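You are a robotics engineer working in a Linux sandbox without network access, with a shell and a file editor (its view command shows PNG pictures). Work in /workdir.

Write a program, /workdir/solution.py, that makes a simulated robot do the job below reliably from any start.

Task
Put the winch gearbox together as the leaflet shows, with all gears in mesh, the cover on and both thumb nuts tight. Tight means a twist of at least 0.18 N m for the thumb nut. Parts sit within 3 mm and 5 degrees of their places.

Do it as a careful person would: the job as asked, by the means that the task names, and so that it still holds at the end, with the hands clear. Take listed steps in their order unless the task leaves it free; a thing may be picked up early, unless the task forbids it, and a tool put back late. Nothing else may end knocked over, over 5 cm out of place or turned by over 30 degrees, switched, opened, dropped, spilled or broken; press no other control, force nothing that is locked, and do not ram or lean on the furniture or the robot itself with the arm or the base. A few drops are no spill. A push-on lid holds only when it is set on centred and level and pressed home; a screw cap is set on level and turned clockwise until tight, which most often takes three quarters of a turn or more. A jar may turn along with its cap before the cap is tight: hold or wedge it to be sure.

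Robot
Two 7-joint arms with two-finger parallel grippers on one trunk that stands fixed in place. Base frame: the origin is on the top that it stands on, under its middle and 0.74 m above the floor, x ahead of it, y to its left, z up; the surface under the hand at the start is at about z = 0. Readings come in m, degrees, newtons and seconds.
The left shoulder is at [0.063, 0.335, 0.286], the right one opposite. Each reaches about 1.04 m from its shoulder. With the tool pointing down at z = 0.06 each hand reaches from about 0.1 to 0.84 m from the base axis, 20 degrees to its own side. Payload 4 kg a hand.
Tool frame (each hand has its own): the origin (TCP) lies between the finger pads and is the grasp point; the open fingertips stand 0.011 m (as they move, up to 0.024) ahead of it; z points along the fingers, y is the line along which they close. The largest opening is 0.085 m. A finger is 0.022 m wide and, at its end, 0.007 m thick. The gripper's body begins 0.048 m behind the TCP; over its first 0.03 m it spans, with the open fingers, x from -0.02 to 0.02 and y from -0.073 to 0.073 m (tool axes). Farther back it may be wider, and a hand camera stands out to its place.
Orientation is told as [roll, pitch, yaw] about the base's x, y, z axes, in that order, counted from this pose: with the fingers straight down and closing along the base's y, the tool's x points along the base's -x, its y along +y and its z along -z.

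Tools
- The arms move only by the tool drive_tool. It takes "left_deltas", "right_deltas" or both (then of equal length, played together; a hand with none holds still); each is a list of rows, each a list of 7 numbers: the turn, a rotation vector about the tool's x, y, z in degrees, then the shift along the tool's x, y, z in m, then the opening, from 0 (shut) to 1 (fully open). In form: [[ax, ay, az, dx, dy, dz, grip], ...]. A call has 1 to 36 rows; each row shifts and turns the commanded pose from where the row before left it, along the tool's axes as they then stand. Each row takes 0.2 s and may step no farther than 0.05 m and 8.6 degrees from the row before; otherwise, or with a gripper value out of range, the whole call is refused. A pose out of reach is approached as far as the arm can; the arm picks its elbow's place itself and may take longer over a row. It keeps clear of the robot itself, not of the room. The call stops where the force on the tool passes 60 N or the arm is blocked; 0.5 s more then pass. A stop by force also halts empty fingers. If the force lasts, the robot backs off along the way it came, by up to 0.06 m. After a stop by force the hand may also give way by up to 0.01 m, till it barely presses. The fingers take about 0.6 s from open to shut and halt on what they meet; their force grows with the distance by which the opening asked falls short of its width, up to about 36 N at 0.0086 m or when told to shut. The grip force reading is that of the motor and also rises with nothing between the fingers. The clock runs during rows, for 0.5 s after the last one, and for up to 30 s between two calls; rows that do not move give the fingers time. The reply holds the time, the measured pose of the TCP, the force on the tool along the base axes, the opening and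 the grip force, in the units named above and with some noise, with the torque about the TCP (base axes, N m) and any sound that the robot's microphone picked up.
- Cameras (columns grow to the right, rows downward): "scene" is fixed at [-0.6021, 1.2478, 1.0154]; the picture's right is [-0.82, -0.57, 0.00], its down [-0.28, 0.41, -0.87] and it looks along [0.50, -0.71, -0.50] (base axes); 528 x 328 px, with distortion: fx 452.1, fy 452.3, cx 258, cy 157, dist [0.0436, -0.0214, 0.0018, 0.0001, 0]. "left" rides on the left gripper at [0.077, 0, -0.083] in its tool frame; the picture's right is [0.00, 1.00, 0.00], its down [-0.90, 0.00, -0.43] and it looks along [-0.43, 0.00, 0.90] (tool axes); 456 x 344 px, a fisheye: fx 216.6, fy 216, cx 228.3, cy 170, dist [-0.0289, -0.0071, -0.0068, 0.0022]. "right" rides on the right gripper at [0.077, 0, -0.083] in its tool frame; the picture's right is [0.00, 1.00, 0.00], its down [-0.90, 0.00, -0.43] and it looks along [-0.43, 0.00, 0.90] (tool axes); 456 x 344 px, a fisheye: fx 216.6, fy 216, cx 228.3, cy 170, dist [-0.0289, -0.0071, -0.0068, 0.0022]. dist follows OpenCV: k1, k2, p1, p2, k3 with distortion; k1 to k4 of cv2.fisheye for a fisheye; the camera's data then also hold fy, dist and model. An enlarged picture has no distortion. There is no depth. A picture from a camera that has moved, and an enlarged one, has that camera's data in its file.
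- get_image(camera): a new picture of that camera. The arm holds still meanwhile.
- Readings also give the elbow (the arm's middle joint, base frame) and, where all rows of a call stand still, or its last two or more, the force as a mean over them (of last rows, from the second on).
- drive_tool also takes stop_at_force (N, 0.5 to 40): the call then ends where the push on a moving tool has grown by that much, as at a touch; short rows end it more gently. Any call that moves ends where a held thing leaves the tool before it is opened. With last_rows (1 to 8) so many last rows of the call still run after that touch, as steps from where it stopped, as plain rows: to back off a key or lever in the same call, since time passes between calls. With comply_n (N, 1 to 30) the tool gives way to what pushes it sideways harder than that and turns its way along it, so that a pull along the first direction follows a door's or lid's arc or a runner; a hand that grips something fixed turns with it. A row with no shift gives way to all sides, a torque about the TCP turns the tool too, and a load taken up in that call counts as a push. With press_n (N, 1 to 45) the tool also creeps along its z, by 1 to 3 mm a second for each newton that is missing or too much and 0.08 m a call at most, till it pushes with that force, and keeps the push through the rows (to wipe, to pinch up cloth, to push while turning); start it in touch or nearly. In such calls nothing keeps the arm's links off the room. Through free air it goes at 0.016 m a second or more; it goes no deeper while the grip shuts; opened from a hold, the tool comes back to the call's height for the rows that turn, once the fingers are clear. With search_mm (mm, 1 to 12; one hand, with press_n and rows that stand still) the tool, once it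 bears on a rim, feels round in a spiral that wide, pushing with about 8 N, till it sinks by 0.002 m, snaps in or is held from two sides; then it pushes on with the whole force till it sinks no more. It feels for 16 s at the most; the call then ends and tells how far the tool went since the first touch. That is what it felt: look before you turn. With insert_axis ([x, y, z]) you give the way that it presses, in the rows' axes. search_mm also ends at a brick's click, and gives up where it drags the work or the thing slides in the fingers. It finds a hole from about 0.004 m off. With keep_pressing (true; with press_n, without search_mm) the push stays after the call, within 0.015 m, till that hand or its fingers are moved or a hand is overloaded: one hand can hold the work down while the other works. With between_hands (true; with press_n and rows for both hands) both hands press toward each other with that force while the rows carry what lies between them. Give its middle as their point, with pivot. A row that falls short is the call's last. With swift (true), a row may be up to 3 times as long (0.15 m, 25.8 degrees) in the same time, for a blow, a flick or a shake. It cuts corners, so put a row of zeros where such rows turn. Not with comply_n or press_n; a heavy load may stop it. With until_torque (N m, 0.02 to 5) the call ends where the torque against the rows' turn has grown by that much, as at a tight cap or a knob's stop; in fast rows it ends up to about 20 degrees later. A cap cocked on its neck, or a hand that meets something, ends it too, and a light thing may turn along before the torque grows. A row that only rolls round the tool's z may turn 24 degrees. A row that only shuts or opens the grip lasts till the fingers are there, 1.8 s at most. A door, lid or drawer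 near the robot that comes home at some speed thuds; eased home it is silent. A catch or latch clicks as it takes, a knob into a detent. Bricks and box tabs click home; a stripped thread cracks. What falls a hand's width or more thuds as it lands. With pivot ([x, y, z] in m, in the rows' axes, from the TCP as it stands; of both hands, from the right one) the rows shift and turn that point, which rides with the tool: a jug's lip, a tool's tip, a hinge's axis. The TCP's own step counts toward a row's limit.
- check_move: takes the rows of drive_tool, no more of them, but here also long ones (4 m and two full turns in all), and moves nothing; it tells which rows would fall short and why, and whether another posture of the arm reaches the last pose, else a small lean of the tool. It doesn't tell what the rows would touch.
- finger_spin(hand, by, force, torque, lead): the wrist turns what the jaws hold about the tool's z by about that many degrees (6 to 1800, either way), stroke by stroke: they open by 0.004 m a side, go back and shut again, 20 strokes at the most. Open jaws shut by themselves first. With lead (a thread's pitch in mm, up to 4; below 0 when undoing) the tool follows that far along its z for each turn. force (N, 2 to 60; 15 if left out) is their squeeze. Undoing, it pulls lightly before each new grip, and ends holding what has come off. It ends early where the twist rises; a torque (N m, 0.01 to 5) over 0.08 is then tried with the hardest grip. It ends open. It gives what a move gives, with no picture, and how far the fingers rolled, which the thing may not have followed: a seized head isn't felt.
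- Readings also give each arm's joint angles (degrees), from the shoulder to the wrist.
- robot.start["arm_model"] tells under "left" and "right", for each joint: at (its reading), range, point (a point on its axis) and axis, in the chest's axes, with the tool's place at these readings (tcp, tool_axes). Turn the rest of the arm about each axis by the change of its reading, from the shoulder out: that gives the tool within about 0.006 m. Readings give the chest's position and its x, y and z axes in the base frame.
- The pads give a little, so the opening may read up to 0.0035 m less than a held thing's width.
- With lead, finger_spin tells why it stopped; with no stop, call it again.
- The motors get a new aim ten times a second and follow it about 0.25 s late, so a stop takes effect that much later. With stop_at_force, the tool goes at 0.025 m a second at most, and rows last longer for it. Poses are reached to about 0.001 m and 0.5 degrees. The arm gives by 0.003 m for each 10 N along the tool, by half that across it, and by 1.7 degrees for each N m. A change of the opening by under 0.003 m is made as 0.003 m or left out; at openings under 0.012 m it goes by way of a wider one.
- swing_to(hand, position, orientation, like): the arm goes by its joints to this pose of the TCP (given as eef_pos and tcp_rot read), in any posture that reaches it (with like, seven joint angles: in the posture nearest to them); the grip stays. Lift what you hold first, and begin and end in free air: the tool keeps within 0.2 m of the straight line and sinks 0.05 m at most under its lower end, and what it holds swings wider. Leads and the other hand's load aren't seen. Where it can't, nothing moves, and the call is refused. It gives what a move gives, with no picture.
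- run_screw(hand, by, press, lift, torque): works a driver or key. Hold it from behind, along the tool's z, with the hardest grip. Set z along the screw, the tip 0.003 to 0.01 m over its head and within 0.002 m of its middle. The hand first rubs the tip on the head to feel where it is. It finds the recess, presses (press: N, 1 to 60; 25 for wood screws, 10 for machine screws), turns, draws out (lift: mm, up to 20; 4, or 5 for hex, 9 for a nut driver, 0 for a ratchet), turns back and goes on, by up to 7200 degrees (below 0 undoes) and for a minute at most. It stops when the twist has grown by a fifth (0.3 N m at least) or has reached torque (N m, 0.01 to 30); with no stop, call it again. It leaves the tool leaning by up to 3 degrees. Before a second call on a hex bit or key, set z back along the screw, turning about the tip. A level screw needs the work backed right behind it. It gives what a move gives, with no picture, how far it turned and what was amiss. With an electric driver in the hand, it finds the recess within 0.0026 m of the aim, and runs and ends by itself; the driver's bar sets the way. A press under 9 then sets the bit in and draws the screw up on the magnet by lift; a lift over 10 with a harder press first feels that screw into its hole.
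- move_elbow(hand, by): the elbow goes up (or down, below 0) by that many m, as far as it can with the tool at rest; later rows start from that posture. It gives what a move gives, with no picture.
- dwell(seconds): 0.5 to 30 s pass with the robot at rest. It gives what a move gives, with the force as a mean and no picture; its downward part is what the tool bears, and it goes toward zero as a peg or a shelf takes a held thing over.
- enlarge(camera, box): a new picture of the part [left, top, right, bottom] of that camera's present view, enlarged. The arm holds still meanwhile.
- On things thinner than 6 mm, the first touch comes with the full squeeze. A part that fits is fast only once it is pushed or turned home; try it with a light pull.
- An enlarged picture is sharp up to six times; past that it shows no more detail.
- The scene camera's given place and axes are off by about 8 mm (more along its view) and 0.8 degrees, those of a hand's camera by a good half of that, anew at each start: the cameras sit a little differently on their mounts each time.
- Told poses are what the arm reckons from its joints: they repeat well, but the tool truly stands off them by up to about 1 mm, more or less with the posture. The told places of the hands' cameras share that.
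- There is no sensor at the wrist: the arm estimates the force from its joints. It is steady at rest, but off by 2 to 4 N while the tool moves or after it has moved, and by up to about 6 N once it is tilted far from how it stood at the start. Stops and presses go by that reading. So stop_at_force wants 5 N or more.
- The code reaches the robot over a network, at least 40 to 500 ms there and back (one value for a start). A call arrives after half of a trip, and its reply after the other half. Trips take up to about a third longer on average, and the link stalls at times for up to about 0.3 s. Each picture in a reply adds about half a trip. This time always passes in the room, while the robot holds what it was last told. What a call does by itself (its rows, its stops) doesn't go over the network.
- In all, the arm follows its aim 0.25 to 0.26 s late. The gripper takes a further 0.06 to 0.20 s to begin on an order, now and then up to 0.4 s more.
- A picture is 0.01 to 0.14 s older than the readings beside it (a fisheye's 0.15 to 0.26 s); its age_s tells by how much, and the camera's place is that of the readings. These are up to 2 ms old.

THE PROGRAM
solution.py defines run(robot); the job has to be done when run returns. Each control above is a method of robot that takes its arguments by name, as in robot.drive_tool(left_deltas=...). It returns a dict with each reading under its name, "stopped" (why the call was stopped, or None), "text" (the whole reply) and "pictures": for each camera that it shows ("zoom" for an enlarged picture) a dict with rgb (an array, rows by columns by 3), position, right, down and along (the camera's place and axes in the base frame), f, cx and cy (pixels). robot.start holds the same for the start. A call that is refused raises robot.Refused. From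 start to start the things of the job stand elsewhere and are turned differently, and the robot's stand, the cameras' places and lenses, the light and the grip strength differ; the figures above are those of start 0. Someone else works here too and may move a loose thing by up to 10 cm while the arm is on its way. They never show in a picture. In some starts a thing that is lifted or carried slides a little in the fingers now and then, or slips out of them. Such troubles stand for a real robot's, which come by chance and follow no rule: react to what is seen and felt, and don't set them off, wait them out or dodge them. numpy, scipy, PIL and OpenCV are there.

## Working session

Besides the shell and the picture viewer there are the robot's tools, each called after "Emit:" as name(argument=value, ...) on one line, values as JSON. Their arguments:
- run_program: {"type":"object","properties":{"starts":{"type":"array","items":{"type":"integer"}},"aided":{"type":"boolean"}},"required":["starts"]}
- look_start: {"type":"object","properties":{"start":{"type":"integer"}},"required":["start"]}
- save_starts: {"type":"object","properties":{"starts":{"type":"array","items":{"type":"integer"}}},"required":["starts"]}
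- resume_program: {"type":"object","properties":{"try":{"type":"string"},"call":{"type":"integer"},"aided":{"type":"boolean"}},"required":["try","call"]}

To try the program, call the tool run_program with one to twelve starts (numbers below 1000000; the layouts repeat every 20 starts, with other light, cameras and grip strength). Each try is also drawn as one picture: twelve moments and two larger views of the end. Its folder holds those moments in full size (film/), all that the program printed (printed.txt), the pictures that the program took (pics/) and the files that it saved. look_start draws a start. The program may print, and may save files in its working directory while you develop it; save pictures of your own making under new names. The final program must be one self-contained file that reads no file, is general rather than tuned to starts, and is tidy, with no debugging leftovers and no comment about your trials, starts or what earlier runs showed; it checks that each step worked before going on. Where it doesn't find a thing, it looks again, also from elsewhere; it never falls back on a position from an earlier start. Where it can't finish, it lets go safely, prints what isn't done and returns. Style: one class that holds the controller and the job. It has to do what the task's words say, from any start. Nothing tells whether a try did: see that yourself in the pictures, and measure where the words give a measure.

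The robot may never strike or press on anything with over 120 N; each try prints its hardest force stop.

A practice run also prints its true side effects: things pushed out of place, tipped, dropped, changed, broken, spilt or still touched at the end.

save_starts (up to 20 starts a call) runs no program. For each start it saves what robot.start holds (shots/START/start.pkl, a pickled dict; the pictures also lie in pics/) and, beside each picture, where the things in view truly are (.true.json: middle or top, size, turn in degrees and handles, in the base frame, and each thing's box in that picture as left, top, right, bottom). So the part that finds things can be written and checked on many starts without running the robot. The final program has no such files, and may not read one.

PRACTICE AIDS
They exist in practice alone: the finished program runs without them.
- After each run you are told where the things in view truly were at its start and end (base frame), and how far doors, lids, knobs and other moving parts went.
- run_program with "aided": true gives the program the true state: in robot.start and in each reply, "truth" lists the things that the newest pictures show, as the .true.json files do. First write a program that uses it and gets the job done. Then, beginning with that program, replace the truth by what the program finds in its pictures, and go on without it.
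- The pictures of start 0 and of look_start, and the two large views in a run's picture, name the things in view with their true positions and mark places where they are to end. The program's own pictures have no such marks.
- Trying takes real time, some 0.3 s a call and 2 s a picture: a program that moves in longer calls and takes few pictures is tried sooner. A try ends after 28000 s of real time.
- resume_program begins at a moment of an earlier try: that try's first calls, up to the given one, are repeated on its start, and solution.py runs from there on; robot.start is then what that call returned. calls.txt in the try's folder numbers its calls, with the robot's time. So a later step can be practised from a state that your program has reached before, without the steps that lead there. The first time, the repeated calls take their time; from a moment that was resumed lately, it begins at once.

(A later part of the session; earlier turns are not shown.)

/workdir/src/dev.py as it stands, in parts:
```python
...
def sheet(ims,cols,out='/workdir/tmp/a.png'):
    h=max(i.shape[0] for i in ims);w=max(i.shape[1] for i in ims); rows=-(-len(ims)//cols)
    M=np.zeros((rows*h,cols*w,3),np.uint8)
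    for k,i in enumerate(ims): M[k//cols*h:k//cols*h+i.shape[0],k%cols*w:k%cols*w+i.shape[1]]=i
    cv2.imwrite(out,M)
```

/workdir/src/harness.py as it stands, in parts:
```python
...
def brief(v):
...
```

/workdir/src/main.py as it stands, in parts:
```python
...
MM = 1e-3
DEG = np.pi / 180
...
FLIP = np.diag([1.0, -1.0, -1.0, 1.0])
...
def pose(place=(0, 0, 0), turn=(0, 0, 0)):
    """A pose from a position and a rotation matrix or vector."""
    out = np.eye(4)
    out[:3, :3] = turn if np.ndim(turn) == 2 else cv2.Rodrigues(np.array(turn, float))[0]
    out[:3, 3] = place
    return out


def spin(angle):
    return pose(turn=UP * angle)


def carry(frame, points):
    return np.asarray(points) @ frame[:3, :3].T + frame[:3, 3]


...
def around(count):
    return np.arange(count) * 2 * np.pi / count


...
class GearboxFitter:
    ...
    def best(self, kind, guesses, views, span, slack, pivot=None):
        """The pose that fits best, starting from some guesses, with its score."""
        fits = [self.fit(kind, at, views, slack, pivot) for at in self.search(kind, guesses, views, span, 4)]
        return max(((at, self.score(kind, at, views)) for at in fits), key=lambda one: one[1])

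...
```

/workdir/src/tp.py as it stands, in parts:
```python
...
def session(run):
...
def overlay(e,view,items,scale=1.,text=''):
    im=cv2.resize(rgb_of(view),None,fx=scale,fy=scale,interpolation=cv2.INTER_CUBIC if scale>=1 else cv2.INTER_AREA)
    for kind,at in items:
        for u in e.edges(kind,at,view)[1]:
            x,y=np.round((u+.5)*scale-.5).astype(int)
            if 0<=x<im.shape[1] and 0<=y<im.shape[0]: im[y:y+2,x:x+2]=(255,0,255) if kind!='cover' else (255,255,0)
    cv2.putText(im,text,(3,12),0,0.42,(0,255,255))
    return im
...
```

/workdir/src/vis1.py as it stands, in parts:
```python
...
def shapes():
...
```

```bash
cd /workdir; cat src/harness.py; cat src/mk.sh; cat src/tp.py; cat src/ed.py; cat src/w3.py; cat src/w2.py
```

```text
# ---- development harness (appended to main.py) ----
import os, sys, time, pickle, traceback, functools
cv2.setNumThreads(1)
OPT = dict(skip_tighten=True, replay=None, upto=0, stop_after=None, limit=7000)
#OPT#
NAMES = {'planet': 'planet gear', 'sun': 'sun gear', 'nut': 'thumb nut', 'ring': 'ring gear', 'cover': 'gear cover', 'case': 'winch gear case', 'board': 'winch board'}
LOG = Record(f=None, depth=0, clock=0.0, calls=0, t0=time.time(), real={})

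def say(*a):
    if LOG.f:
        print('%4d %6.1f %4d %s%s' % (LOG.calls, LOG.clock, time.time() - LOG.t0, ' ' * LOG.depth, ' '.join(map(str, a))), file=LOG.f, flush=True)

def pack(reply):
    out = dict(reply)
    if out.get('pictures'):
        out['pictures'] = {k: {**p, 'rgb': cv2.imencode('.png', np.ascontiguousarray(p['rgb']), [cv2.IMWRITE_PNG_COMPRESSION, 1])[1].tobytes()} for k, p in out['pictures'].items()}
    return out

def unpack(reply):
    out = dict(reply)
    if out.get('pictures'):
        out['pictures'] = {k: {**p, 'rgb': cv2.imdecode(np.frombuffer(p['rgb'], np.uint8), cv2.IMREAD_COLOR)} for k, p in out['pictures'].items()}
    return out

def stream(path):
    with open(path, 'rb') as f:
        while True:
            try:
                yield pickle.load(f)
            except EOFError:
                return

class EndOfTape(BaseException):
    pass

class Tape:
    """Records a live robot; may first replay an earlier record."""
    def __init__(s, live, out, replay=None, upto=0):
        s.live, s.out, s.upto = live, out and open(out, 'wb'), upto
        s.Refused = live.Refused if live else type('Refused', (Exception,), {})
        s.old = stream(replay) if replay else None
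        s.start = unpack(next(s.old)[2]) if replay else live.start
        s.truth = list(s.start.get('truth') or [])
        s.hardest = 0
        s.keep('start', {}, s.start)
    def keep(s, name, kw, reply):
        if s.out:
            pickle.dump((name, kw, pack(reply)), s.out); s.out.flush()
    def __getattr__(s, name):
        def call(**kw):
            if s.live and time.time() - LOG.t0 > OPT['limit']:
                raise EndOfTape()
            LOG.real[name] = LOG.real.get(name, 0) - time.time()
            if s.old and (LOG.calls < s.upto or not s.live):
                try:
                    was, _, reply = next(s.old)
                except StopIteration:
                    raise EndOfTape()
                if was != name:
                    say('TAPE MISMATCH', was, name); raise EndOfTape()
                reply = unpack(reply)
            else:
                try:
                    reply = getattr(s.live, name)(**kw)
                except s.Refused as e:
                    reply = {'refused': str(e)}
            LOG.calls += 1; LOG.real[name] += time.time()
            s.keep(name, kw, reply)
            if 'refused' in reply:
                say('REFUSED', name, reply['refused']); raise s.Refused(reply['refused'])
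            LOG.clock = reply.get('clock', LOG.clock)
            if reply.get('truth'):
                s.truth = reply['truth']
            if name == 'check_move':
                if any('fall short' in k for k in reply):
                    say('- check_move:', ' '.join(reply['text'].split())[:230])
            elif name != 'enlarge':
                h = kw.get('hand') or ('left' if 'left_deltas' in kw else 'right')
                extra = [l for l in reply['text'].split('\n') if l.strip() and not l.startswith(('stops so far', 'left_', 'right_', 'clock', 'chest', 'left joints', 'right joints'))]
                guards = {k: v for k, v in kw.items() if not k.endswith('deltas') and k != 'hand'}
                rows = kw.get(h + '_deltas', [])
                if extra or guards or (len(rows) == 1 and kw[h + '_deltas'][0][6] < 0.1) or OPT.get('verbose'):
                    say('-', name[:6], h[0], len(rows), guards or '', np.round(reply[h + '_eef_pos'], 4).tolist(), 'F', reply[h + '_wrist_force'], 'gap', reply[h + '_finger_gap'], reply[h + '_gripper_force'], ' | '.join(extra)[:300], np.round(reply[h + '_joint angles']).astype(int) if name == 'swing_to' else '')
            return reply
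        return call

def brief(v):
    if isinstance(v, np.ndarray) and v.shape == (4, 4):
        down = v[2, 2] < -0.5
        w = v @ FLIP if down else v
        return '[%.4f %.4f %.4f %s%.1f t%.1f]' % (*v[:3, 3], 'az' if down else 'h', heading(w) / DEG, tilt(w) / DEG)
    if isinstance(v, Record):
        if hasattr(v, 'name'): return v.name
        if hasattr(v, 'kind'): return '%s%s s%.2f' % (v.kind, brief(v.at), getattr(v, 'score', 0))
        if hasattr(v, 'tool'): return 'opt c%.1f %s' % (v.cost, brief(v.tool))
        return '.'
    if isinstance(v, (list, tuple)): return '(%s)' % ' '.join(map(brief, v)) if len(v) < 4 else '<%d>' % len(v)
    if isinstance(v, (float, np.floating)): return '%.4f' % v
    if isinstance(v, np.ndarray): return str(np.round(v, 4).tolist())
    return str(v)

class Dev(GearboxFitter):
    def versus(self, kind, at):
        T = [t for t in self.robot.truth if t['name'] == NAMES[kind]]
        if not T: return ''
        c = carry(at, self.shapes[kind].middle)
        t = min(T, key=lambda t: np.linalg.norm(np.array(t['centre']) - c))
        period = 360 / max(self.shapes[kind].teeth, 1) if kind != 'case' else 180
        return 'TRUE d%s dyaw %.1f tilt %s' % (np.round((c - t['centre']) * 1e3, 1).tolist(), wrap(heading(at) / DEG - t['yaw'], period), t['tilt'])
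    def best(self, kind, guesses, views, span, slack, pivot=None):
        at, score = super().best(kind, guesses, views, span, slack, pivot)
        caller = sys._getframe(1)
        while caller.f_back and (caller.f_code.co_name in ('recognise', 'inner') or caller.f_code.co_name.startswith('<')): caller = caller.f_back
        who = caller.f_code.co_name
        if who not in ('list_small', 'take_stock', 'find_case'):
            say('best', who, kind, brief(at), 's%.2f' % score, self.versus(kind, at))
        if OPT.get('hook'): OPT['hook'](self, who, kind, at, score, views)
        return at, score
    def take_stock(self, views):
        super().take_stock(views)
        say('case', brief(self.case), 'board', brief(self.board))
        for part in self.loose: say('loose', brief(part), self.versus(part.kind, part.at))
    def calibrate(self, hand):
        ok = super().calibrate(hand)
        say('mount', hand, np.round(self.mount[hand][:3, 3] * 1e3, 1), np.round(cv2.Rodrigues(self.mount[hand][:3, :3])[0].ravel() / DEG, 2), 'case', brief(self.case), self.versus('case', self.case))
        return ok
    def in_hand(self):
        ok = super().in_hand()
        if self.hold: say('hold', np.round(self.hold.at[:3, 3] * 1e3, 1), 'lean', np.round(lean(FLIP @ self.hold.at)[:2] / DEG, 1), 'h %.1f' % (heading(FLIP @ self.hold.at) / DEG))
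        return ok
    def travel(self, hand, goal):
        ok = super().travel(hand, goal)
        if not ok: say('TRAVEL FAILED', hand, brief(goal), 'at', brief(self.tool(hand)), np.round(self.now[hand + '_joint angles']).tolist())
        return ok
    def tighten(self, seat):
        if not OPT['skip_tighten']: super().tighten(seat)
    def nut_yaw(self, hand, label):
        tool = self.tool(hand); self.picture(hand, carry(tool, 0.02 * UP), 0.03)
        near = [t for t in self.robot.truth if t['name'] == 'thumb nut' and np.linalg.norm(t['centre'] - tool[:3, 3]) < 0.05]
        say('EXP', label, [(t['centre'][2], t['yaw']) for t in near], 'T', self.now[hand + '_torque'], 'yaw', self.now[hand + '_tcp_rot'][2], 'gap', self.now[hand + '_finger_gap'], self.now[hand + '_gripper_force'])
    def twist_home(self, hand):
        ok = super().twist_home(hand); self.nut_yaw(hand, 'home %s' % ok); return ok
    def press_round(self, hand, start):
        ok = super().press_round(hand, start); self.fingers(hand, 0.036); self.nut_yaw(hand, 'pressed %s' % ok); return ok
    def fit_in(self, seat):
        super().fit_in(seat)
        if OPT['stop_after'] == seat.name: raise RuntimeError('dev stop')

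def traced(name):
    plain = getattr(Dev, name)
    def inner(self, *a, **k):
        say('>', name, *map(brief, a)); LOG.depth += 1
        try:
            out = plain(self, *a, **k)
        finally:
            LOG.depth -= 1
        if out is not None: say('<', name, brief(out))
        return out
    setattr(Dev, name, inner)

for _n in 'prepare fit_in pick_up insert come_over seated inspect set_down tighten twist_home clear_hands survey find_case find_board calibrate examine choose let_go'.split():
    if hasattr(Dev, _n): traced(_n)

def run(robot):
    tag = os.path.basename(os.getcwd())
    LOG.f = open('log.txt', 'w')
    say('cwd', os.getcwd())
    try:
        Dev(Tape(robot, 'tape.pkl', OPT['replay'], OPT['upto'])).work()
    except EndOfTape:
        say('TIME LIMIT'); print('dev time limit')
    except Exception:
        say(traceback.format_exc()); print(traceback.format_exc()[-600:])
    import resource
    say('END real %.0f s cpu %.0f s mem %d MB' % (time.time() - LOG.t0, time.process_time(), resource.getrusage(resource.RUSAGE_SELF).ru_maxrss / 1024), {k: int(v) for k, v in LOG.real.items()})
#!/bin/bash
# usage: mk.sh "OPT.update(...)"
cd /workdir/src
{ echo "import os; os.environ['OPENBLAS_NUM_THREADS']='1'"; cat main.py; echo; echo; sed "s|^#OPT#|${1:-pass}|" harness.py; } > /workdir/solution.py
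python3 -c "import ast;ast.parse(open('/workdir/solution.py').read())" && echo built
# offline tape tools
import os; os.environ['OPENBLAS_NUM_THREADS']='1'
import sys,time,re
src=open('/workdir/src/main.py').read()+'\n'+open('/workdir/src/harness.py').read()
exec(compile(src,'prog','exec'))
from dev import sheet,rgb_of
def calls(run):
    return list(stream('/workdir/runs/%s/tape.pkl'%run))
def mounts(run):
    out={}
    for l in open('/workdir/runs/%s/log.txt'%run):
        m=re.search(r'mount (\w+) \[(.*?)\] \[(.*?)\]',l)
        if m: out[m[1]]=pose(np.array(m[2].split(),float)*MM,np.array(m[3].split(),float)*DEG)
    return out
class Still:
    """a robot that serves one recorded picture"""
    def __init__(s,start): s.start=start; s.truth=[]
    def enlarge(s,**k): s.truth=s.reply.get('truth',[]); return s.reply
def session(run):
    C=calls(run); r=Still(unpack(C[0][2])); e=Dev(r); e.mount=mounts(run)
    def view(n):
        assert C[n][0]=='enlarge',C[n][0]
        k=n
        while 'left_eef_pos' not in C[k][2]: k-=1
        e.now=dict(C[k][2]); r.reply=unpack(C[n][2]); h=C[n][1]['camera']
        v=e.look(h,carry(e.tool(h),0.05*UP),0.03); v.truth=r.truth; v.tool=e.tool(h); v.gap=e.now[h+'_finger_gap']
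        return v
    return e,C,view
def true_pose(e,v,kind,near):
    t=min([t for t in v.truth if t['name']==NAMES[kind]],key=lambda t:np.linalg.norm(t['centre']-near))
    return pose(t['centre'],UP*t['yaw']*DEG)@pose(-e.shapes[kind].middle),t
def overlay(e,view,items,scale=1.,text=''):
    im=cv2.resize(rgb_of(view),None,fx=scale,fy=scale,interpolation=cv2.INTER_CUBIC if scale>=1 else cv2.INTER_AREA)
    for kind,at in items:
        for u in e.edges(kind,at,view)[1]:
            x,y=np.round((u+.5)*scale-.5).astype(int)
            if 0<=x<im.shape[1] and 0<=y<im.shape[0]: im[y:y+2,x:x+2]=(255,0,255) if kind!='cover' else (255,255,0)
    cv2.putText(im,text,(3,12),0,0.42,(0,255,255))
    return im
def fill_case(e,upto):
    """add the seated parts' solids to the case, as the program has them"""
    e.shapes['case'].solids=draw_shapes()['case'].solids
    for seat in e.seats[:upto]:
        at=pose(seat.place,UP*np.pi/2); solids=e.shapes[seat.kind].solids.copy()
        solids[:,:2]=carry(at,solids[:,:3]*[1,1,0])[:,:2]; solids[:,4:]+=seat.place[2]
        e.shapes['case'].solids=np.vstack([e.shapes['case'].solids,solids])
s=open('/workdir/src/main.py').read()
def rep(a,b,n=1):
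    global s
    assert s.count(a)==n,(s.count(a),a)
    s=s.replace(a,b)
def block(start,end,new):
    global s
    assert s.count(start)==1,(s.count(start),start)
    i=s.index(start); j=s.index(end,i)
    s=s[:i]+new+s[j:]
def done():
    compile(s,'main','exec'); open('/workdir/src/main.py','w').write(s)
from tp import *
e,C,view=session('021_start65')
print([(n,C[n][0][:3]) for n in range(322,337)])
ims=[]
for n in (278,280,324,326,333,336):
    if C[n][0]!='enlarge': continue
    v=view(n); ims.append(overlay(e,v,[],1.0,'%d'%n)); print(n,[t for t in v.truth if t['name']=='planet gear'])
sheet(ims,3)
from tp import *
LOG.f=sys.stdout
def survey_views(e,C,first,last):
    ns=[n for n in range(first,last+1) if C[n][0]=='enlarge']; assert len(ns)==16,len(ns)
    V=[]
    for part in (ns[:8],ns[8:]):
        h=C[part[0]][1]['camera']; k=part[0]
        while 'left_eef_pos' not in C[k][2]: k-=1
        R=[unpack(C[n][2]) for n in part]; e.robot.truth=sum([r.get('truth',[]) for r in R],[])
        V.append(e.mosaic(h,[r['pictures']['zoom'] for r in R],C[k][2][h+'_eef_pos'][1]))
    return V
for run,(a,b),done_,case,ex in (('019_start51',(205,225),0,(0.2927,-0.0011),(198,200)),('019_start51',(174,196),0,(0.2927,-0.0011),(198,200)),('019_start50',(223,243),5,(0.3417,-0.1478),(245,247))):
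    e,C,view=session(run); fill_case(e,done_)
    for s in e.seats[:done_]: s.at=pose(s.place)
    e.case=pose((*case,BOARD)); V=survey_views(e,C,a,b); LOG.f=None; e.find_case(V); e.board=pose((case[0]-0.029,case[1],0)); LOG.f=sys.stdout
    t=time.time(); seat=e.seats[done_]; e.loose=[]; LOG.f=None; e.list_large(seat,V); LOG.f=sys.stdout
    part=e.loose[0]; print(run,'%.1fs'%(time.time()-t),brief(part),e.versus(part.kind,part.at))
    views=iter([view(n) for n in ex]); e.look_over=lambda *a:None; e.look=lambda *a:next(views); e.bare=np.zeros(e.grid.shape[:2],bool)
    t=time.time(); e.examine('left',part); print('%.1fs'%(time.time()-t),brief(part), local(e.case,part.at[:3,3])-seat.place)
```

```bash
cd /workdir/src; python3 w3.py 2>&1 | cut -c1-600; grep -n "" ../runs/021_start65/log.txt | sed -n '/ 26[0-9] /,$p' | grep -v "best list_large" | grep -v "best examine [sn]" | cut -c1-210 | head -150
```

```text
[(322, 'dri'), (323, 'dri'), (324, 'enl'), (325, 'dri'), (326, 'enl'), (327, 'che'), (328, 'dri'), (329, 'enl'), (330, 'dri'), (331, 'dri'), (332, 'dri'), (333, 'enl'), (334, 'che'), (335, 'dri'), (336, 'enl')]
278 [{'name': 'planet gear', 'centre': [0.325, -0.021, 0.054], 'size': [0.041, 0.041, 0.027], 'yaw': 171.0, 'tilt': 0, 'foot_top_z': [0.04, 0.067]}, {'name': 'planet gear', 'centre': [0.312, 0.354, 0.02], 'size': [0.041, 0.041, 0.027], 'yaw': 4.0, 'tilt': 116, 'foot_top_z': [-0.007, 0.047]}, {'name': 'planet gear', 'centre': [0.376, -0.05, 0.054], 'size': [0.041, 0.041, 0.027], 'yaw': -23.0, 'tilt': 0, 'foot_top_z': [0.04, 0.067]}]
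280 [{'name': 'planet gear', 'centre': [0.325, -0.021, 0.054], 'size': [0.041, 0.041, 0.027], 'yaw': 171.0, 'tilt': 0, 'foot_top_z': [0.04, 0.067]}, {'name': 'planet gear', 'centre': [0.312, 0.354, 0.02], 'size': [0.041, 0.041, 0.027], 'yaw': 4.0, 'tilt': 116, 'foot_top_z': [-0.007, 0.047]}, {'name': 'planet gear', 'centre': [0.376, -0.05, 0.054], 'size': [0.041, 0.041, 0.027], 'yaw': -23.0, 'tilt': 0, 'foot_top_z': [0.04, 0.067]}]
324 [{'name': 'planet gear', 'centre': [0.325, -0.021, 0.054], 'size': [0.041, 0.041, 0.027], 'yaw': 171.0, 'tilt': 0, 'foot_top_z': [0.04, 0.067]}, {'name': 'planet gear', 'centre': [0.312, 0.354, 0.02], 'size': [0.041, 0.041, 0.027], 'yaw': 4.0, 'tilt': 116, 'foot_top_z': [-0.007, 0.047]}, {'name': 'planet gear', 'centre': [0.376, -0.05, 0.054], 'size': [0.041, 0.041, 0.027], 'yaw': -23.0, 'tilt': 0, 'foot_top_z': [0.04, 0.067]}]
326 [{'name': 'planet gear', 'centre': [0.325, -0.021, 0.054], 'size': [0.041, 0.041, 0.027], 'yaw': 171.0, 'tilt': 0, 'foot_top_z': [0.04, 0.067]}, {'name': 'planet gear', 'centre': [0.312, 0.354, 0.02], 'size': [0.041, 0.041, 0.027], 'yaw': 4.0, 'tilt': 116, 'foot_top_z': [-0.007, 0.047]}, {'name': 'planet gear', 'centre': [0.376, -0.05, 0.054], 'size': [0.041, 0.041, 0.027], 'yaw': -23.0, 'tilt': 0, 'foot_top_z': [0.04, 0.067]}]
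333 [{'name': 'planet gear', 'centre': [0.325, -0.021, 0.054], 'size': [0.041, 0.041, 0.027], 'yaw': 171.0, 'tilt': 0, 'foot_top_z': [0.04, 0.067]}, {'name': 'planet gear', 'centre': [0.311, 0.354, 0.132], 'size': [0.041, 0.041, 0.027], 'yaw': 4.0, 'tilt': 117, 'foot_top_z': [0.105, 0.159]}, {'name': 'planet gear', 'centre': [0.376, -0.05, 0.054], 'size': [0.041, 0.041, 0.027], 'yaw': -23.0, 'tilt': 0, 'foot_top_z': [0.04, 0.067]}]
336 [{'name': 'planet gear', 'centre': [0.325, -0.021, 0.054], 'size': [0.041, 0.041, 0.027], 'yaw': 171.0, 'tilt': 0, 'foot_top_z': [0.04, 0.067]}, {'name': 'planet gear', 'centre': [0.395, 0.209, 0.053], 'size': [0.041, 0.041, 0.027], 'yaw': 120.0, 'tilt': 180, 'foot_top_z': [0.039, 0.067]}, {'name': 'planet gear', 'centre': [0.376, -0.05, 0.054], 'size': [0.041, 0.041, 0.027], 'yaw': -23.0, 'tilt': 0, 'foot_top_z': [0.04, 0.067]}]
327: 263  478.4 1656   > find_case (. .)
328: 263  478.4 1658   < find_case True
335: 263  478.4 1667   case [0.3432 -0.0511 0.0120 h-0.0 t0.0] board [0.3130 -0.0515 0.0000 h-0.1 t0.0]
336: 263  478.4 1667   loose cover[0.3423 -0.2767 0.0051 h149.5 t3.6] s0.86 TRUE d[-0.4, -0.5, -7.0] dyaw 0.5 tilt 0
337: 263  478.4 1667   loose nut[0.1328 -0.2455 0.0002 h-0.0 t3.5] s0.85 TRUE d[0.2, -1.5, -0.3] dyaw 63.0 tilt 0
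338: 263  478.4 1667   loose nut[0.1788 -0.3281 0.0126 h0.6 t6.4] s0.82 TRUE d[0.8, -2.2, 0.1] dyaw 140.6 tilt 0
339: 263  478.4 1667   loose nut[0.4637 -0.6014 -0.0000 h0.0 t1.5] s0.52 TRUE d[285.9, -276.3, -12.5] dyaw 140.0 tilt 0
340: 263  478.4 1667   loose sun[0.1355 -0.1839 -0.0003 h28.2 t2.1] s0.51 TRUE d[1.0, -1.6, -0.8] dyaw 0.2 tilt 0
341: 263  478.4 1667   loose nut[0.1996 0.4429 0.0009 h-0.6 t27.5] s0.31 TRUE d[68.2, 683.9, -0.4] dyaw 62.4 tilt 0
342: 263  478.4 1667   loose nut[0.1916 0.4034 0.0010 h-1.0 t30.9] s0.26 TRUE d[61.8, 649.4, -0.6] dyaw 62.0 tilt 0
343: 263  478.4 1667   loose nut[0.1883 -0.4138 0.0129 h-1.0 t34.5] s0.25 TRUE d[12.1, -85.0, -0.9] dyaw 139.0 tilt 0
344: 263  478.4 1667   loose nut[0.4375 -0.4077 0.0129 h0.7 t19.1] s0.25 TRUE d[257.4, -81.4, -0.1] dyaw 140.7 tilt 0
345: 263  478.4 1667   loose nut[0.1659 -0.2435 0.0008 h1.0 t25.9] s0.20 TRUE d[33.4, 3.8, -0.4] dyaw 64.0 tilt 0
346: 263  478.4 1667   loose nut[0.3439 0.3312 0.0009 h1.0 t27.9] s0.19 TRUE d[213.2, 577.8, -0.5] dyaw 64.0 tilt 0
347: 263  478.4 1667   loose planet[0.3120 0.3546 0.0016 h17.2 t35.2] s0.18 TRUE d[-7.5, 2.4, -7.4] dyaw -10.8 tilt 116
348: 263  478.4 1667   loose nut[0.4878 -0.2320 0.0009 h-0.1 t24.0] s0.15 TRUE d[312.8, 93.4, -12.3] dyaw 139.9 tilt 0
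349: 263  478.4 1667   loose planet[0.4077 -0.3176 0.0450 h12.4 t4.1] s0.25 TRUE d[30.8, -267.2, 4.4] dyaw 11.4 tilt 0
350: 263  478.4 1667   loose planet[0.2860 -0.2589 0.0465 h13.2 t33.2] s0.20 TRUE d[-90.3, -201.5, 3.8] dyaw -11.8 tilt 0
351: 263  478.4 1667   loose planet[0.3552 -0.0301 0.0466 h17.0 t25.5] s0.16 TRUE d[-21.1, 14.1, 4.8] dyaw -8.0 tilt 0
352: 263  478.4 1667  > examine right planet[0.4077 -0.3176 0.0450 h12.4 t4.1] s0.25
353: 267  496.7 1723   best examine planet [0.3991 -0.3213 0.0260 h11.5 t26.9] s0.12 TRUE d[29.1, -270.6, -16.0] dyaw 10.5 tilt 0
354: 267  496.7 1725   best examine planet [0.3929 -0.3433 0.0761 h13.2 t89.3] s0.14 TRUE d[13.4, -280.2, 22.3] dyaw -11.8 tilt 0
355: 267  496.7 1727   best examine planet [0.3916 -0.3191 0.0820 h18.8 t110.1] s0.15 TRUE d[22.2, -279.9, 23.4] dyaw -6.2 tilt 0
360: 267  496.7 1732  < examine False
361: 267  496.7 1732  > examine right planet[0.2860 -0.2589 0.0465 h13.2 t33.2] s0.20
362: 271  514.0 1786   best examine planet [0.2929 -0.2365 0.0256 h16.6 t28.7] s0.11 TRUE d[-89.0, -189.1, -16.6] dyaw -8.4 tilt 0
363: 271  514.0 1788   best examine planet [0.2939 -0.2675 0.0351 h10.7 t73.2] s0.21 TRUE d[-94.6, -220.8, -15.0] dyaw 9.7 tilt 0
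364: 271  514.0 1790   best examine planet [0.2914 -0.2769 0.0792 h3.3 t107.9] s0.16 TRUE d[-72.4, -223.0, 21.0] dyaw 2.3 tilt 0
369: 271  514.0 1796  < examine False
370: 271  514.0 1796  > examine right planet[0.3552 -0.0301 0.0466 h17.0 t25.5] s0.16
371: 275  531.1 1854   best examine planet [0.3762 -0.0515 0.0412 h24.8 t0.7] s0.70 TRUE d[0.1, -1.5, 0.7] dyaw -0.2 tilt 0
372: 275  531.1 1856   best examine planet [0.3762 -0.0515 0.0412 h24.8 t0.7] s0.70 TRUE d[0.1, -1.5, 0.7] dyaw -0.2 tilt 0
373: 275  531.1 1857   best examine planet [0.3782 -0.0514 0.0613 az142.8 t34.1] s0.20 TRUE d[-5.2, 0.2, -3.9] dyaw 11.7 tilt 0
378: 275  531.1 1862  < examine False
379: 276  543.7 1906  > examine left planet[0.3120 0.3546 0.0016 h17.2 t35.2] s0.18
380: 280  550.1 1938   best examine planet [0.3110 0.3578 0.0156 h4.5 t12.7] s0.17 TRUE d[1.6, 2.4, 8.8] dyaw 0.5 tilt 116
381: 280  550.1 1941   best examine planet [0.3127 0.3584 0.0208 h7.5 t70.0] s0.44 TRUE d[0.3, -8.3, 5.5] dyaw 3.5 tilt 116
382: 280  550.1 1943   best examine planet [0.3122 0.3436 0.0263 h11.8 t107.7] s0.36 TRUE d[0.8, 2.5, 2.2] dyaw 7.8 tilt 116
387: 280  550.1 1951  < examine False
388: 280  550.1 1951  > survey
389: 301  582.8 2090   > find_case (. .)
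390: 301  582.8 2092   < find_case True
397: 301  582.8 2104   case [0.3432 -0.0512 0.0120 h0.0 t0.0] board [0.3130 -0.0515 0.0000 h-0.1 t0.0]
398: 301  582.8 2104   loose cover[0.3429 -0.2793 0.0139 h149.8 t3.8] s0.89 TRUE d[0.5, -1.3, 1.7] dyaw 0.8 tilt 0
399: 301  582.8 2104   loose nut[0.1772 -0.3276 0.0123 h-0.0 t5.4] s0.80 TRUE d[-0.3, -2.2, -0.3] dyaw 140.0 tilt 0
400: 301  582.8 2104   loose nut[0.1327 -0.2458 0.0002 h0.0 t3.7] s0.79 TRUE d[0.1, -1.7, -0.3] dyaw 63.0 tilt 0
401: 301  582.8 2104   loose sun[0.1354 -0.1838 -0.0003 h-1.7 t1.8] s0.55 TRUE d[1.0, -1.6, -0.8] dyaw 0.3 tilt 0
402: 301  582.8 2104   loose nut[0.5222 0.1911 0.0010 h-0.6 t26.3] s0.44 TRUE d[392.6, 435.2, -0.3] dyaw 62.4 tilt 0
403: 301  582.8 2104   loose nut[0.1923 0.4048 0.0009 h-0.4 t29.0] s0.28 TRUE d[62.1, 651.0, -0.5] dyaw 62.6 tilt 0
404: 301  582.8 2104   loose nut[0.2027 0.4461 0.0009 h0.1 t29.1] s0.26 TRUE d[69.8, 686.5, -0.6] dyaw 63.1 tilt 0
405: 301  582.8 2104   loose planet[0.4600 -0.6159 0.0017 h2.0 t32.7] s0.26 TRUE d[85.4, -558.8, -40.9] dyaw 1.0 tilt 0
406: 301  582.8 2104   loose nut[0.3425 0.3316 0.0008 h0.6 t26.7] s0.23 TRUE d[212.7, 576.3, -0.5] dyaw 63.6 tilt 0
407: 301  582.8 2104   loose nut[0.0439 0.2422 0.0010 h-1.6 t32.4] s0.23 TRUE d[-85.1, 486.0, -0.7] dyaw 61.4 tilt 0
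408: 301  582.8 2104   loose planet[0.3096 0.3682 0.0016 h10.9 t25.1] s0.21 TRUE d[0.1, 9.0, -6.2] dyaw 6.9 tilt 116
409: 301  582.8 2104   loose nut[0.3016 0.3378 0.0009 h-0.2 t21.8] s0.20 TRUE d[171.3, 582.0, -0.1] dyaw 62.8 tilt 0
410: 301  582.8 2104   loose nut[0.4877 -0.2358 0.0009 h-1.9 t23.2] s0.16 TRUE d[312.4, 90.3, -12.2] dyaw 138.1 tilt 0
411: 301  582.8 2104   loose planet[0.4075 -0.3133 0.0449 h16.2 t4.8] s0.24 TRUE d[30.9, -262.3, 4.4] dyaw -8.8 tilt 0
412: 301  582.8 2104   loose planet[0.2970 -0.2357 0.0466 h-1.0 t28.7] s0.20 TRUE d[-85.1, -187.9, 4.4] dyaw -2.0 tilt 0
413: 301  582.8 2104   loose planet[0.2889 -0.0410 0.0467 h15.8 t23.8] s0.17 TRUE d[-32.2, -16.1, 5.0] dyaw -11.2 tilt 0
414: 301  582.8 2104   loose planet[0.3501 -0.0368 0.0466 h19.1 t32.9] s0.16 TRUE d[-29.4, 6.7, 3.9] dyaw -5.9 tilt 0
415: 301  582.8 2104  > examine right planet[0.4075 -0.3133 0.0449 h16.2 t4.8] s0.24
416: 305  603.2 2166   best examine planet [0.4125 -0.3072 0.0287 h11.7 t3.1] s0.12 TRUE d[36.3, -257.9, -11.8] dyaw 10.7 tilt 0
417: 305  603.2 2169   best examine planet [0.4330 -0.2969 0.0489 h1.8 t74.1] s0.16 TRUE d[44.0, -246.1, -1.3] dyaw 0.8 tilt 0
418: 305  603.2 2171   best examine planet [0.3909 -0.3182 0.0808 h21.1 t109.7] s0.15 TRUE d[21.8, -278.8, 22.2] dyaw -3.9 tilt 0
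423: 305  603.2 2178  < examine False
424: 305  603.2 2178  > examine right planet[0.2970 -0.2357 0.0466 h-1.0 t28.7] s0.20
425: 309  623.4 2249   best examine planet [0.3045 -0.2393 0.0654 h-2.5 t28.7] s0.12 TRUE d[-75.0, -194.8, 23.2] dyaw -3.5 tilt 0
426: 309  623.4 2251   best examine planet [0.2889 -0.2478 0.0368 h8.5 t73.5] s0.18 TRUE d[-98.6, -203.6, -13.3] dyaw 7.5 tilt 0
427: 309  623.4 2253   best examine planet [0.2876 -0.2375 0.0719 h8.5 t107.4] s0.15 TRUE d[-82.6, -176.0, 13.9] dyaw 7.5 tilt 0
432: 309  623.4 2259  < examine False
433: 309  623.4 2259  > examine right planet[0.2889 -0.0410 0.0467 h15.8 t23.8] s0.17
434: 313  641.6 2326   best examine planet [0.3086 -0.0201 0.0372 h14.2 t24.3] s0.14 TRUE d[-21.6, -1.0, -4.5] dyaw 11.2 tilt 0
435: 313  641.6 2328   best examine planet [0.3022 -0.0495 0.0690 h11.0 t71.8] s0.22 TRUE d[-35.3, -31.1, 19.3] dyaw 8.0 tilt 0
436: 313  641.6 2329   best examine planet [0.2829 -0.0564 0.0616 h-0.8 t109.6] s0.22 TRUE d[-29.4, -34.2, 3.0] dyaw -3.8 tilt 0
441: 313  641.6 2335  < examine False
442: 313  641.6 2335  > examine right planet[0.3501 -0.0368 0.0466 h19.1 t32.9] s0.16
443: 317  659.3 2390   best examine planet [0.3254 -0.0220 0.0407 h2.7 t0.4] s0.76 TRUE d[0.3, -1.0, 0.2] dyaw -0.3 tilt 0
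444: 317  659.3 2393   best examine planet [0.3254 -0.0220 0.0407 h2.7 t0.4] s0.76 TRUE d[0.3, -1.0, 0.2] dyaw -0.3 tilt 0
445: 317  659.3 2394   best examine planet [0.3244 -0.0218 0.0527 az52.5 t34.0] s0.25 TRUE d[2.1, -7.9, -12.5] dyaw 9.7 tilt 0
450: 317  659.3 2399  < examine False
451: 317  659.3 2399  > examine right planet[0.4600 -0.6159 0.0017 h2.0 t32.7] s0.26
452: 321  678.3 2467   best examine planet [0.4601 -0.5949 -0.0142 h0.1 t26.7] s0.07 TRUE d[84.1, -550.9, -56.2] dyaw -0.9 tilt 0
453: 321  678.3 2470   best examine planet [0.4359 -0.6051 0.0263 h12.0 t72.0] s0.14 TRUE d[65.5, -543.6, -23.5] dyaw 11.0 tilt 0
454: 321  678.3 2472   best examine planet [0.4520 -0.5799 0.0373 h13.5 t107.3] s0.17 TRUE d[69.9, -541.3, -20.7] dyaw -11.5 tilt 0
459: 321  678.3 2477  < examine False
460: 322  690.8 2504  > examine left planet[0.3096 0.3682 0.0016 h10.9 t25.1] s0.21
461: 326  697.0 2523   best examine planet [0.3198 0.3582 0.0182 h-1.7 t2.5] s0.14 TRUE d[8.3, 4.4, 11.7] dyaw -5.7 tilt 116
462: 326  697.0 2526   best examine planet [0.3124 0.3564 0.0199 h8.8 t63.4] s0.53 TRUE d[0.4, -9.7, 5.9] dyaw 4.8 tilt 116
463: 326  697.0 2528   best examine planet [0.3118 0.3433 0.0246 h6.7 t110.1] s0.38 TRUE d[0.7, 1.9, -0.1] dyaw 2.7 tilt 116
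468: 326  697.0 2534  < examine True
469: 326  697.0 2534  > pick_up left planet[0.3124 0.3564 0.0199 h8.8 t63.4] s0.53
470: 326  697.0 2534   > choose left <5880> planet[0.3124 0.3564 0.0199 h8.8 t63.4] s0.53
471: 327  697.0 2555   < choose opt c4.5 [0.3110 0.3396 0.0380 az-83.7 t34.0]
472: 329  714.5 2568   best pick_up planet [0.3127 0.3553 0.0200 h8.2 t63.4] s0.54 TRUE d[0.6, -10.8, 6.0] dyaw 4.2 tilt 116
473: 330  718.2 2574   - drive_ l 14 {'stop_at_force': 8} [0.3112, 0.3395, 0.0376] F [1.1, -1.3, -2.2] gap 0.0555 0.0  
474: 331  719.8 2578   - drive_ l 1  [0.3113, 0.3394, 0.0377] F [1.8, -1.3, -1.7] gap 0.0413 39.6  
475: 333  723.3 2589   best in_hand planet [0.3124 0.3557 0.1329 h8.7 t66.2] s0.48 TRUE d[1.4, -10.6, 6.3] dyaw 4.7 tilt 117
476: 333  723.3 2589   hold [-4.7 -1.1 23.7] lean [ 0.1 32.9] h 89.7
477: 333  723.3 2589  < pick_up True
478: 333  723.3 2589  > set_down
479: 333  723.3 2589   > choose left <768>
480: 334  723.3 2593   < choose opt c3.1 [0.3866 0.2032 0.0395 az30.3 t30.0]
481: 336  730.6 2611   best in_hand planet [0.3937 0.2084 0.0515 h119.7 t4.0] s0.53 TRUE d[-0.6, -0.0, 11.9] dyaw -0.3 tilt 180
482: 336  730.6 2611   hold [-4.4 -0.3 24. ] lean [-0.6 33.9] h 89.8
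483: 337  734.9 2626   - drive_ l 20 {'stop_at_force': 8} [0.3867, 0.2041, 0.0471] F [-2.1, 2.2, 1.4] gap 0.0413 39.7 stopped in row 16 (left hand): the force on the tool changed by as much as was asked; the co
484: 338  738.2 2638   > choose left <768>
485: 339  738.2 2641   < choose opt c2.9 [0.3527 0.1175 0.0397 az-89.8 t30.0]
486: 341  745.6 2663   best in_hand planet [0.3539 0.1103 0.0513 h0.5 t4.0] s0.61 TRUE d[0.9, 1.4, 11.8] dyaw -0.5 tilt 179
487: 341  745.6 2663   hold [-4.8 -1.  23.8] lean [-0.6 34. ] h 89.9
488: 342  750.0 2678   - drive_ l 20 {'stop_at_force': 8} [0.3531, 0.1179, 0.047] F [-0.9, -0.2, 0.5] gap 0.0413 39.6 stopped in row 17 (left hand): the force on the tool changed by as much as was asked; the co
489: 343  753.2 2690   > choose left <768>
490: 344  753.2 2692   < choose opt c3.5 [0.2564 0.1167 0.0397 az-119.9 t30.0]
491: 346  757.3 2702   best in_hand planet [0.2539 0.1090 0.0520 h-29.6 t4.1] s0.60 TRUE d[1.5, 0.2, 11.4] dyaw -0.6 tilt 180
492: 346  757.3 2702   hold [-4.9 -1.  23.8] lean [-0.5 33.9] h 89.9
493: 347  761.7 2716   - drive_ l 20 {'stop_at_force': 8} [0.2569, 0.1169, 0.0471] F [-0.9, -2.5, 1.1] gap 0.0413 40.2 stopped in row 17 (left hand): the force on the tool changed by as much as was asked; the c
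494: 348  764.9 2728   > choose left <768>
495: 349  764.9 2730   < choose opt c4.9 [0.2118 -0.0628 0.0397 az-89.9 t30.0]
496: 351  769.2 2742   best in_hand planet [0.2130 -0.0704 0.0518 h-0.2 t4.3] s0.61 TRUE d[0.9, 0.6, 11.2] dyaw -0.2 tilt 180
497: 351  769.2 2742   hold [-5.2 -1.2 23.8] lean [-0.3 34.4] h 89.8
498: 352  773.5 2756   - drive_ l 20 {'stop_at_force': 8} [0.2123, -0.0629, 0.0467] F [0.1, 2.7, 2.5] gap 0.0413 40.4 stopped in row 17 (left hand): the force on the tool changed by as much as was asked; the co
499: 353  776.8 2769 > clear_hands
500: 353  776.8 2769  > set_down
501: 353  776.8 2769   > choose left <768>
502: 354  776.8 2773   < choose opt c3.3 [0.3319 0.1169 0.0396 az-89.8 t30.0]
503: 356  781.0 2784   best in_hand planet [0.3331 0.1090 0.0510 h0.2 t4.2] s0.61 TRUE d[1.2, 1.0, 12.5] dyaw -0.8 tilt 180
504: 356  781.0 2784   hold [-4.6 -1.5 23.7] lean [-0.1 34.1] h 89.7
505: 357  785.2 2801   - drive_ l 20 {'stop_at_force': 8} [0.3323, 0.1168, 0.0469] F [0.3, 0.9, 1.8] gap 0.0413 39.7 stopped in row 16 (left hand): the force on the tool changed by as much as was asked; the com
506: 358  788.5 2817   > choose left <768>
507: 359  788.5 2821   < choose opt c2.8 [0.3865 0.2025 0.0395 az30.3 t30.0]
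508: 361  796.2 2847   best in_hand planet [0.3944 0.2072 0.0514 h119.6 t3.6] s0.54 TRUE d[0.1, -0.2, 11.9] dyaw -0.4 tilt 180
509: 361  796.2 2847   hold [-3.9 -0.3 23.8] lean [-0.7 33.6] h 89.8
510: 362  800.4 2866   - drive_ l 20 {'stop_at_force': 8} [0.3875, 0.202, 0.0468] F [-1.4, -0.4, 1.4] gap 0.0413 40.0 stopped in row 16 (left hand): the force on the tool changed by as much as was asked; the co
511: 363  803.6 2884   > choose left <768>
512: 364  803.6 2887   < choose opt c5.5 [0.4080 0.0962 0.0398 az-59.8 t30.0]
513: 366  810.2 2909   best in_hand planet [0.4136 0.0896 0.0523 h30.5 t3.8] s0.61 TRUE d[0.9, 0.7, 11.8] dyaw -0.5 tilt 179
514: 366  810.2 2909   hold [-4.4 -1.2 23.5] lean [-0.1 33.9] h 89.7
515: 367  814.7 2925   - drive_ l 20 {'stop_at_force': 8} [0.4079, 0.0963, 0.047] F [-1.6, 1.0, 1.3] gap 0.0413 39.8 stopped in row 17 (left hand): the force on the tool changed by as much as was asked; the com
516: 368  818.0 2940   > choose left <768>
517: 369  818.0 2942   < choose opt c5.3 [0.2118 -0.0626 0.0395 az-89.7 t30.0]
518: 371  822.5 2956   best in_hand planet [0.2127 -0.0692 0.0513 h-0.0 t4.6] s0.60 TRUE d[0.8, 0.7, 11.7] dyaw -0.0 tilt 180
519: 371  822.5 2956   hold [-4.8 -1.3 23.8] lean [-0.2 34.4] h 89.8
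520: 372  827.1 2979   - drive_ l 20 {'stop_at_force': 8} [0.2116, -0.0623, 0.0468] F [-0.3, 1.3, 3.0] gap 0.0413 39.8 stopped in row 18 (left hand): the force on the tool changed by as much as was asked; the c
521: 374  836.7 3019  - drive_ l 36 {'stop_at_force': 6} [0.2114, -0.0618, 0.047] F [0.2, 1.6, 3.1] gap 0.0413 40.2 stopped in row 28 (left hand): the force on the tool changed by as much as was asked; the comm
522: 374  836.7 3019  > let_go left 0.0528
523: 378  851.6 3052  - swing_ l 0 {'position': [0.33, 0.53, 0.33], 'orientation': [0, 0, 180], 'like': [-13, 4, 25, 98, 0, 78, 38]} [0.3296, 0.53, 0.3304] F [-0.8, -0.7, 2.5] gap 0.0524 0.0  [-18   3  21  99  
524: 378  851.6 3052 END real 3052 s cpu 270 s mem 226 MB {'drive_tool': 2254, 'swing_to': 38, 'enlarge': 402, 'check_move': 64}
```

View /workdir/tmp/a.png

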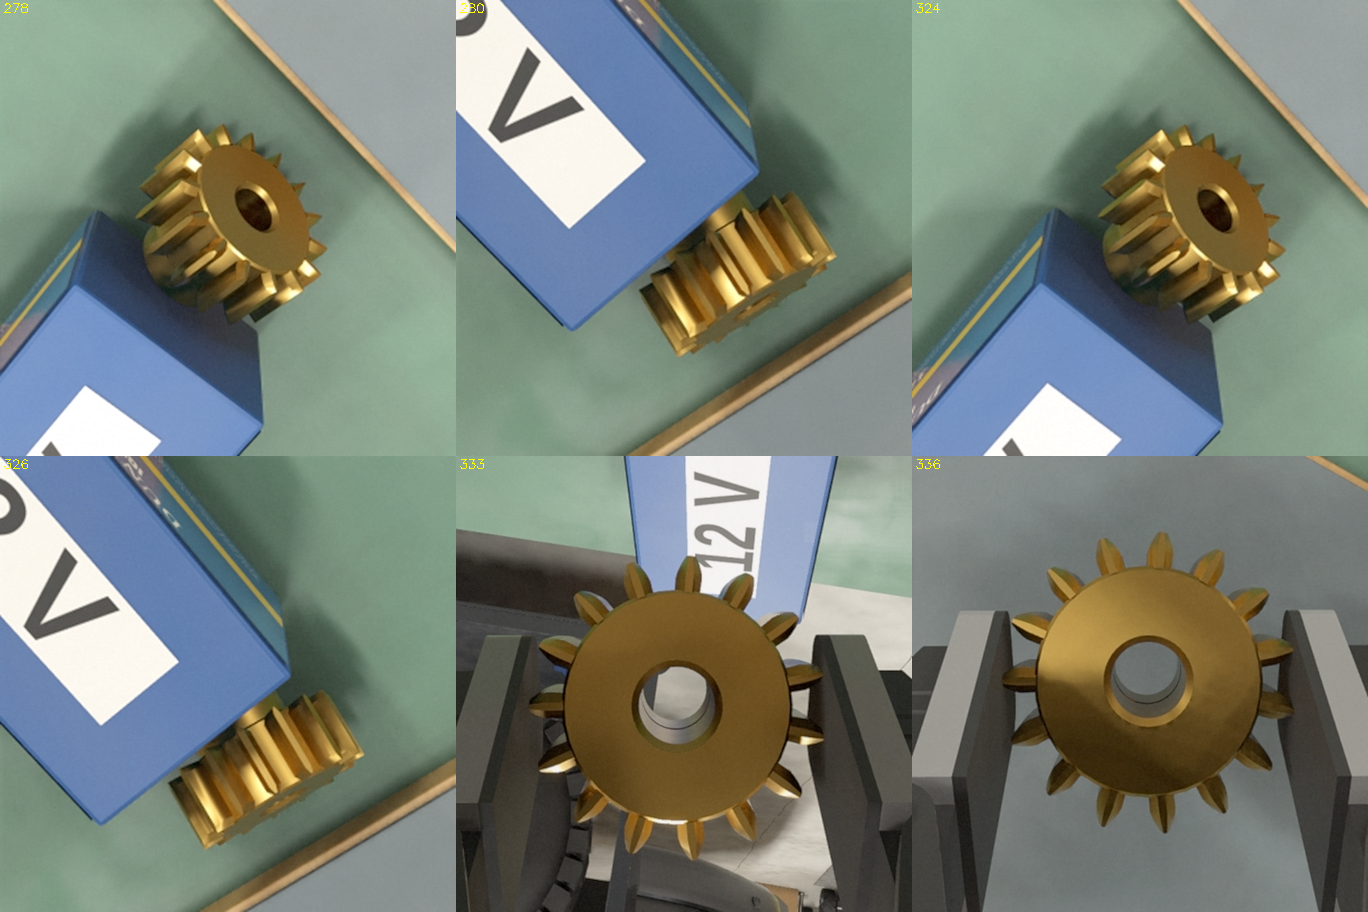

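```bash
cd /workdir/src; cat > w4.py <<'EOF'
from tp import *
e,C,view=session('021_start65')
ims=[]
v=view(336)
c=np.array([0.395,0.209,0.053])
guesses=[pose(c)@spin(a)@FLIP@pose(-e.shapes['planet'].middle) for a in around(8)/15]
at,s=e.best('planet',guesses,[v],3*MM,[3*MM]*2+[1*MM]+[3*DEG]*3)
print(brief(at),s,carry(at,e.shapes['planet'].middle))
sheet([overlay(e,v,[],2.0,'plain'),overlay(e,v,[('planet',at)],2.0,'s%.2f'%s)],2)
EOF
python3 w4.py; grep -n "best in_hand planet" ../runs/021_start65/log.txt | head -5 | cut -c1-200
```

```text
[0.3945 0.2091 0.0677 az22.7 t0.3] 0.6674085259437561 [0.394516   0.20899619 0.05422187]
123: 107  192.5  748   best in_hand planet [0.2152 0.0657 0.1087 h5.2 t0.6] s0.83 TRUE d[0.3, 0.7, 1.2] dyaw 0.2 tilt 0
130: 110  196.1  760    best in_hand planet [0.3774 -0.0512 0.1012 h25.7 t0.6] s0.73 TRUE d[0.2, 0.8, 0.7] dyaw -0.3 tilt 1
134: 113  198.8  771   best in_hand planet [0.3767 -0.0494 0.0703 h25.8 t0.4] s0.76 TRUE d[0.8, 0.6, 0.8] dyaw -0.2 tilt 0
220: 175  331.1 1149   best in_hand planet [0.4131 0.3203 0.1087 h18.3 t1.4] s0.79 TRUE d[0.2, 0.6, 1.2] dyaw -0.7 tilt 1
301: 229  442.9 1503   best in_hand planet [0.3512 0.0783 0.1096 h21.0 t0.4] s0.75 TRUE d[-0.7, -1.6, 1.1] dyaw 0.0 tilt 0
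```

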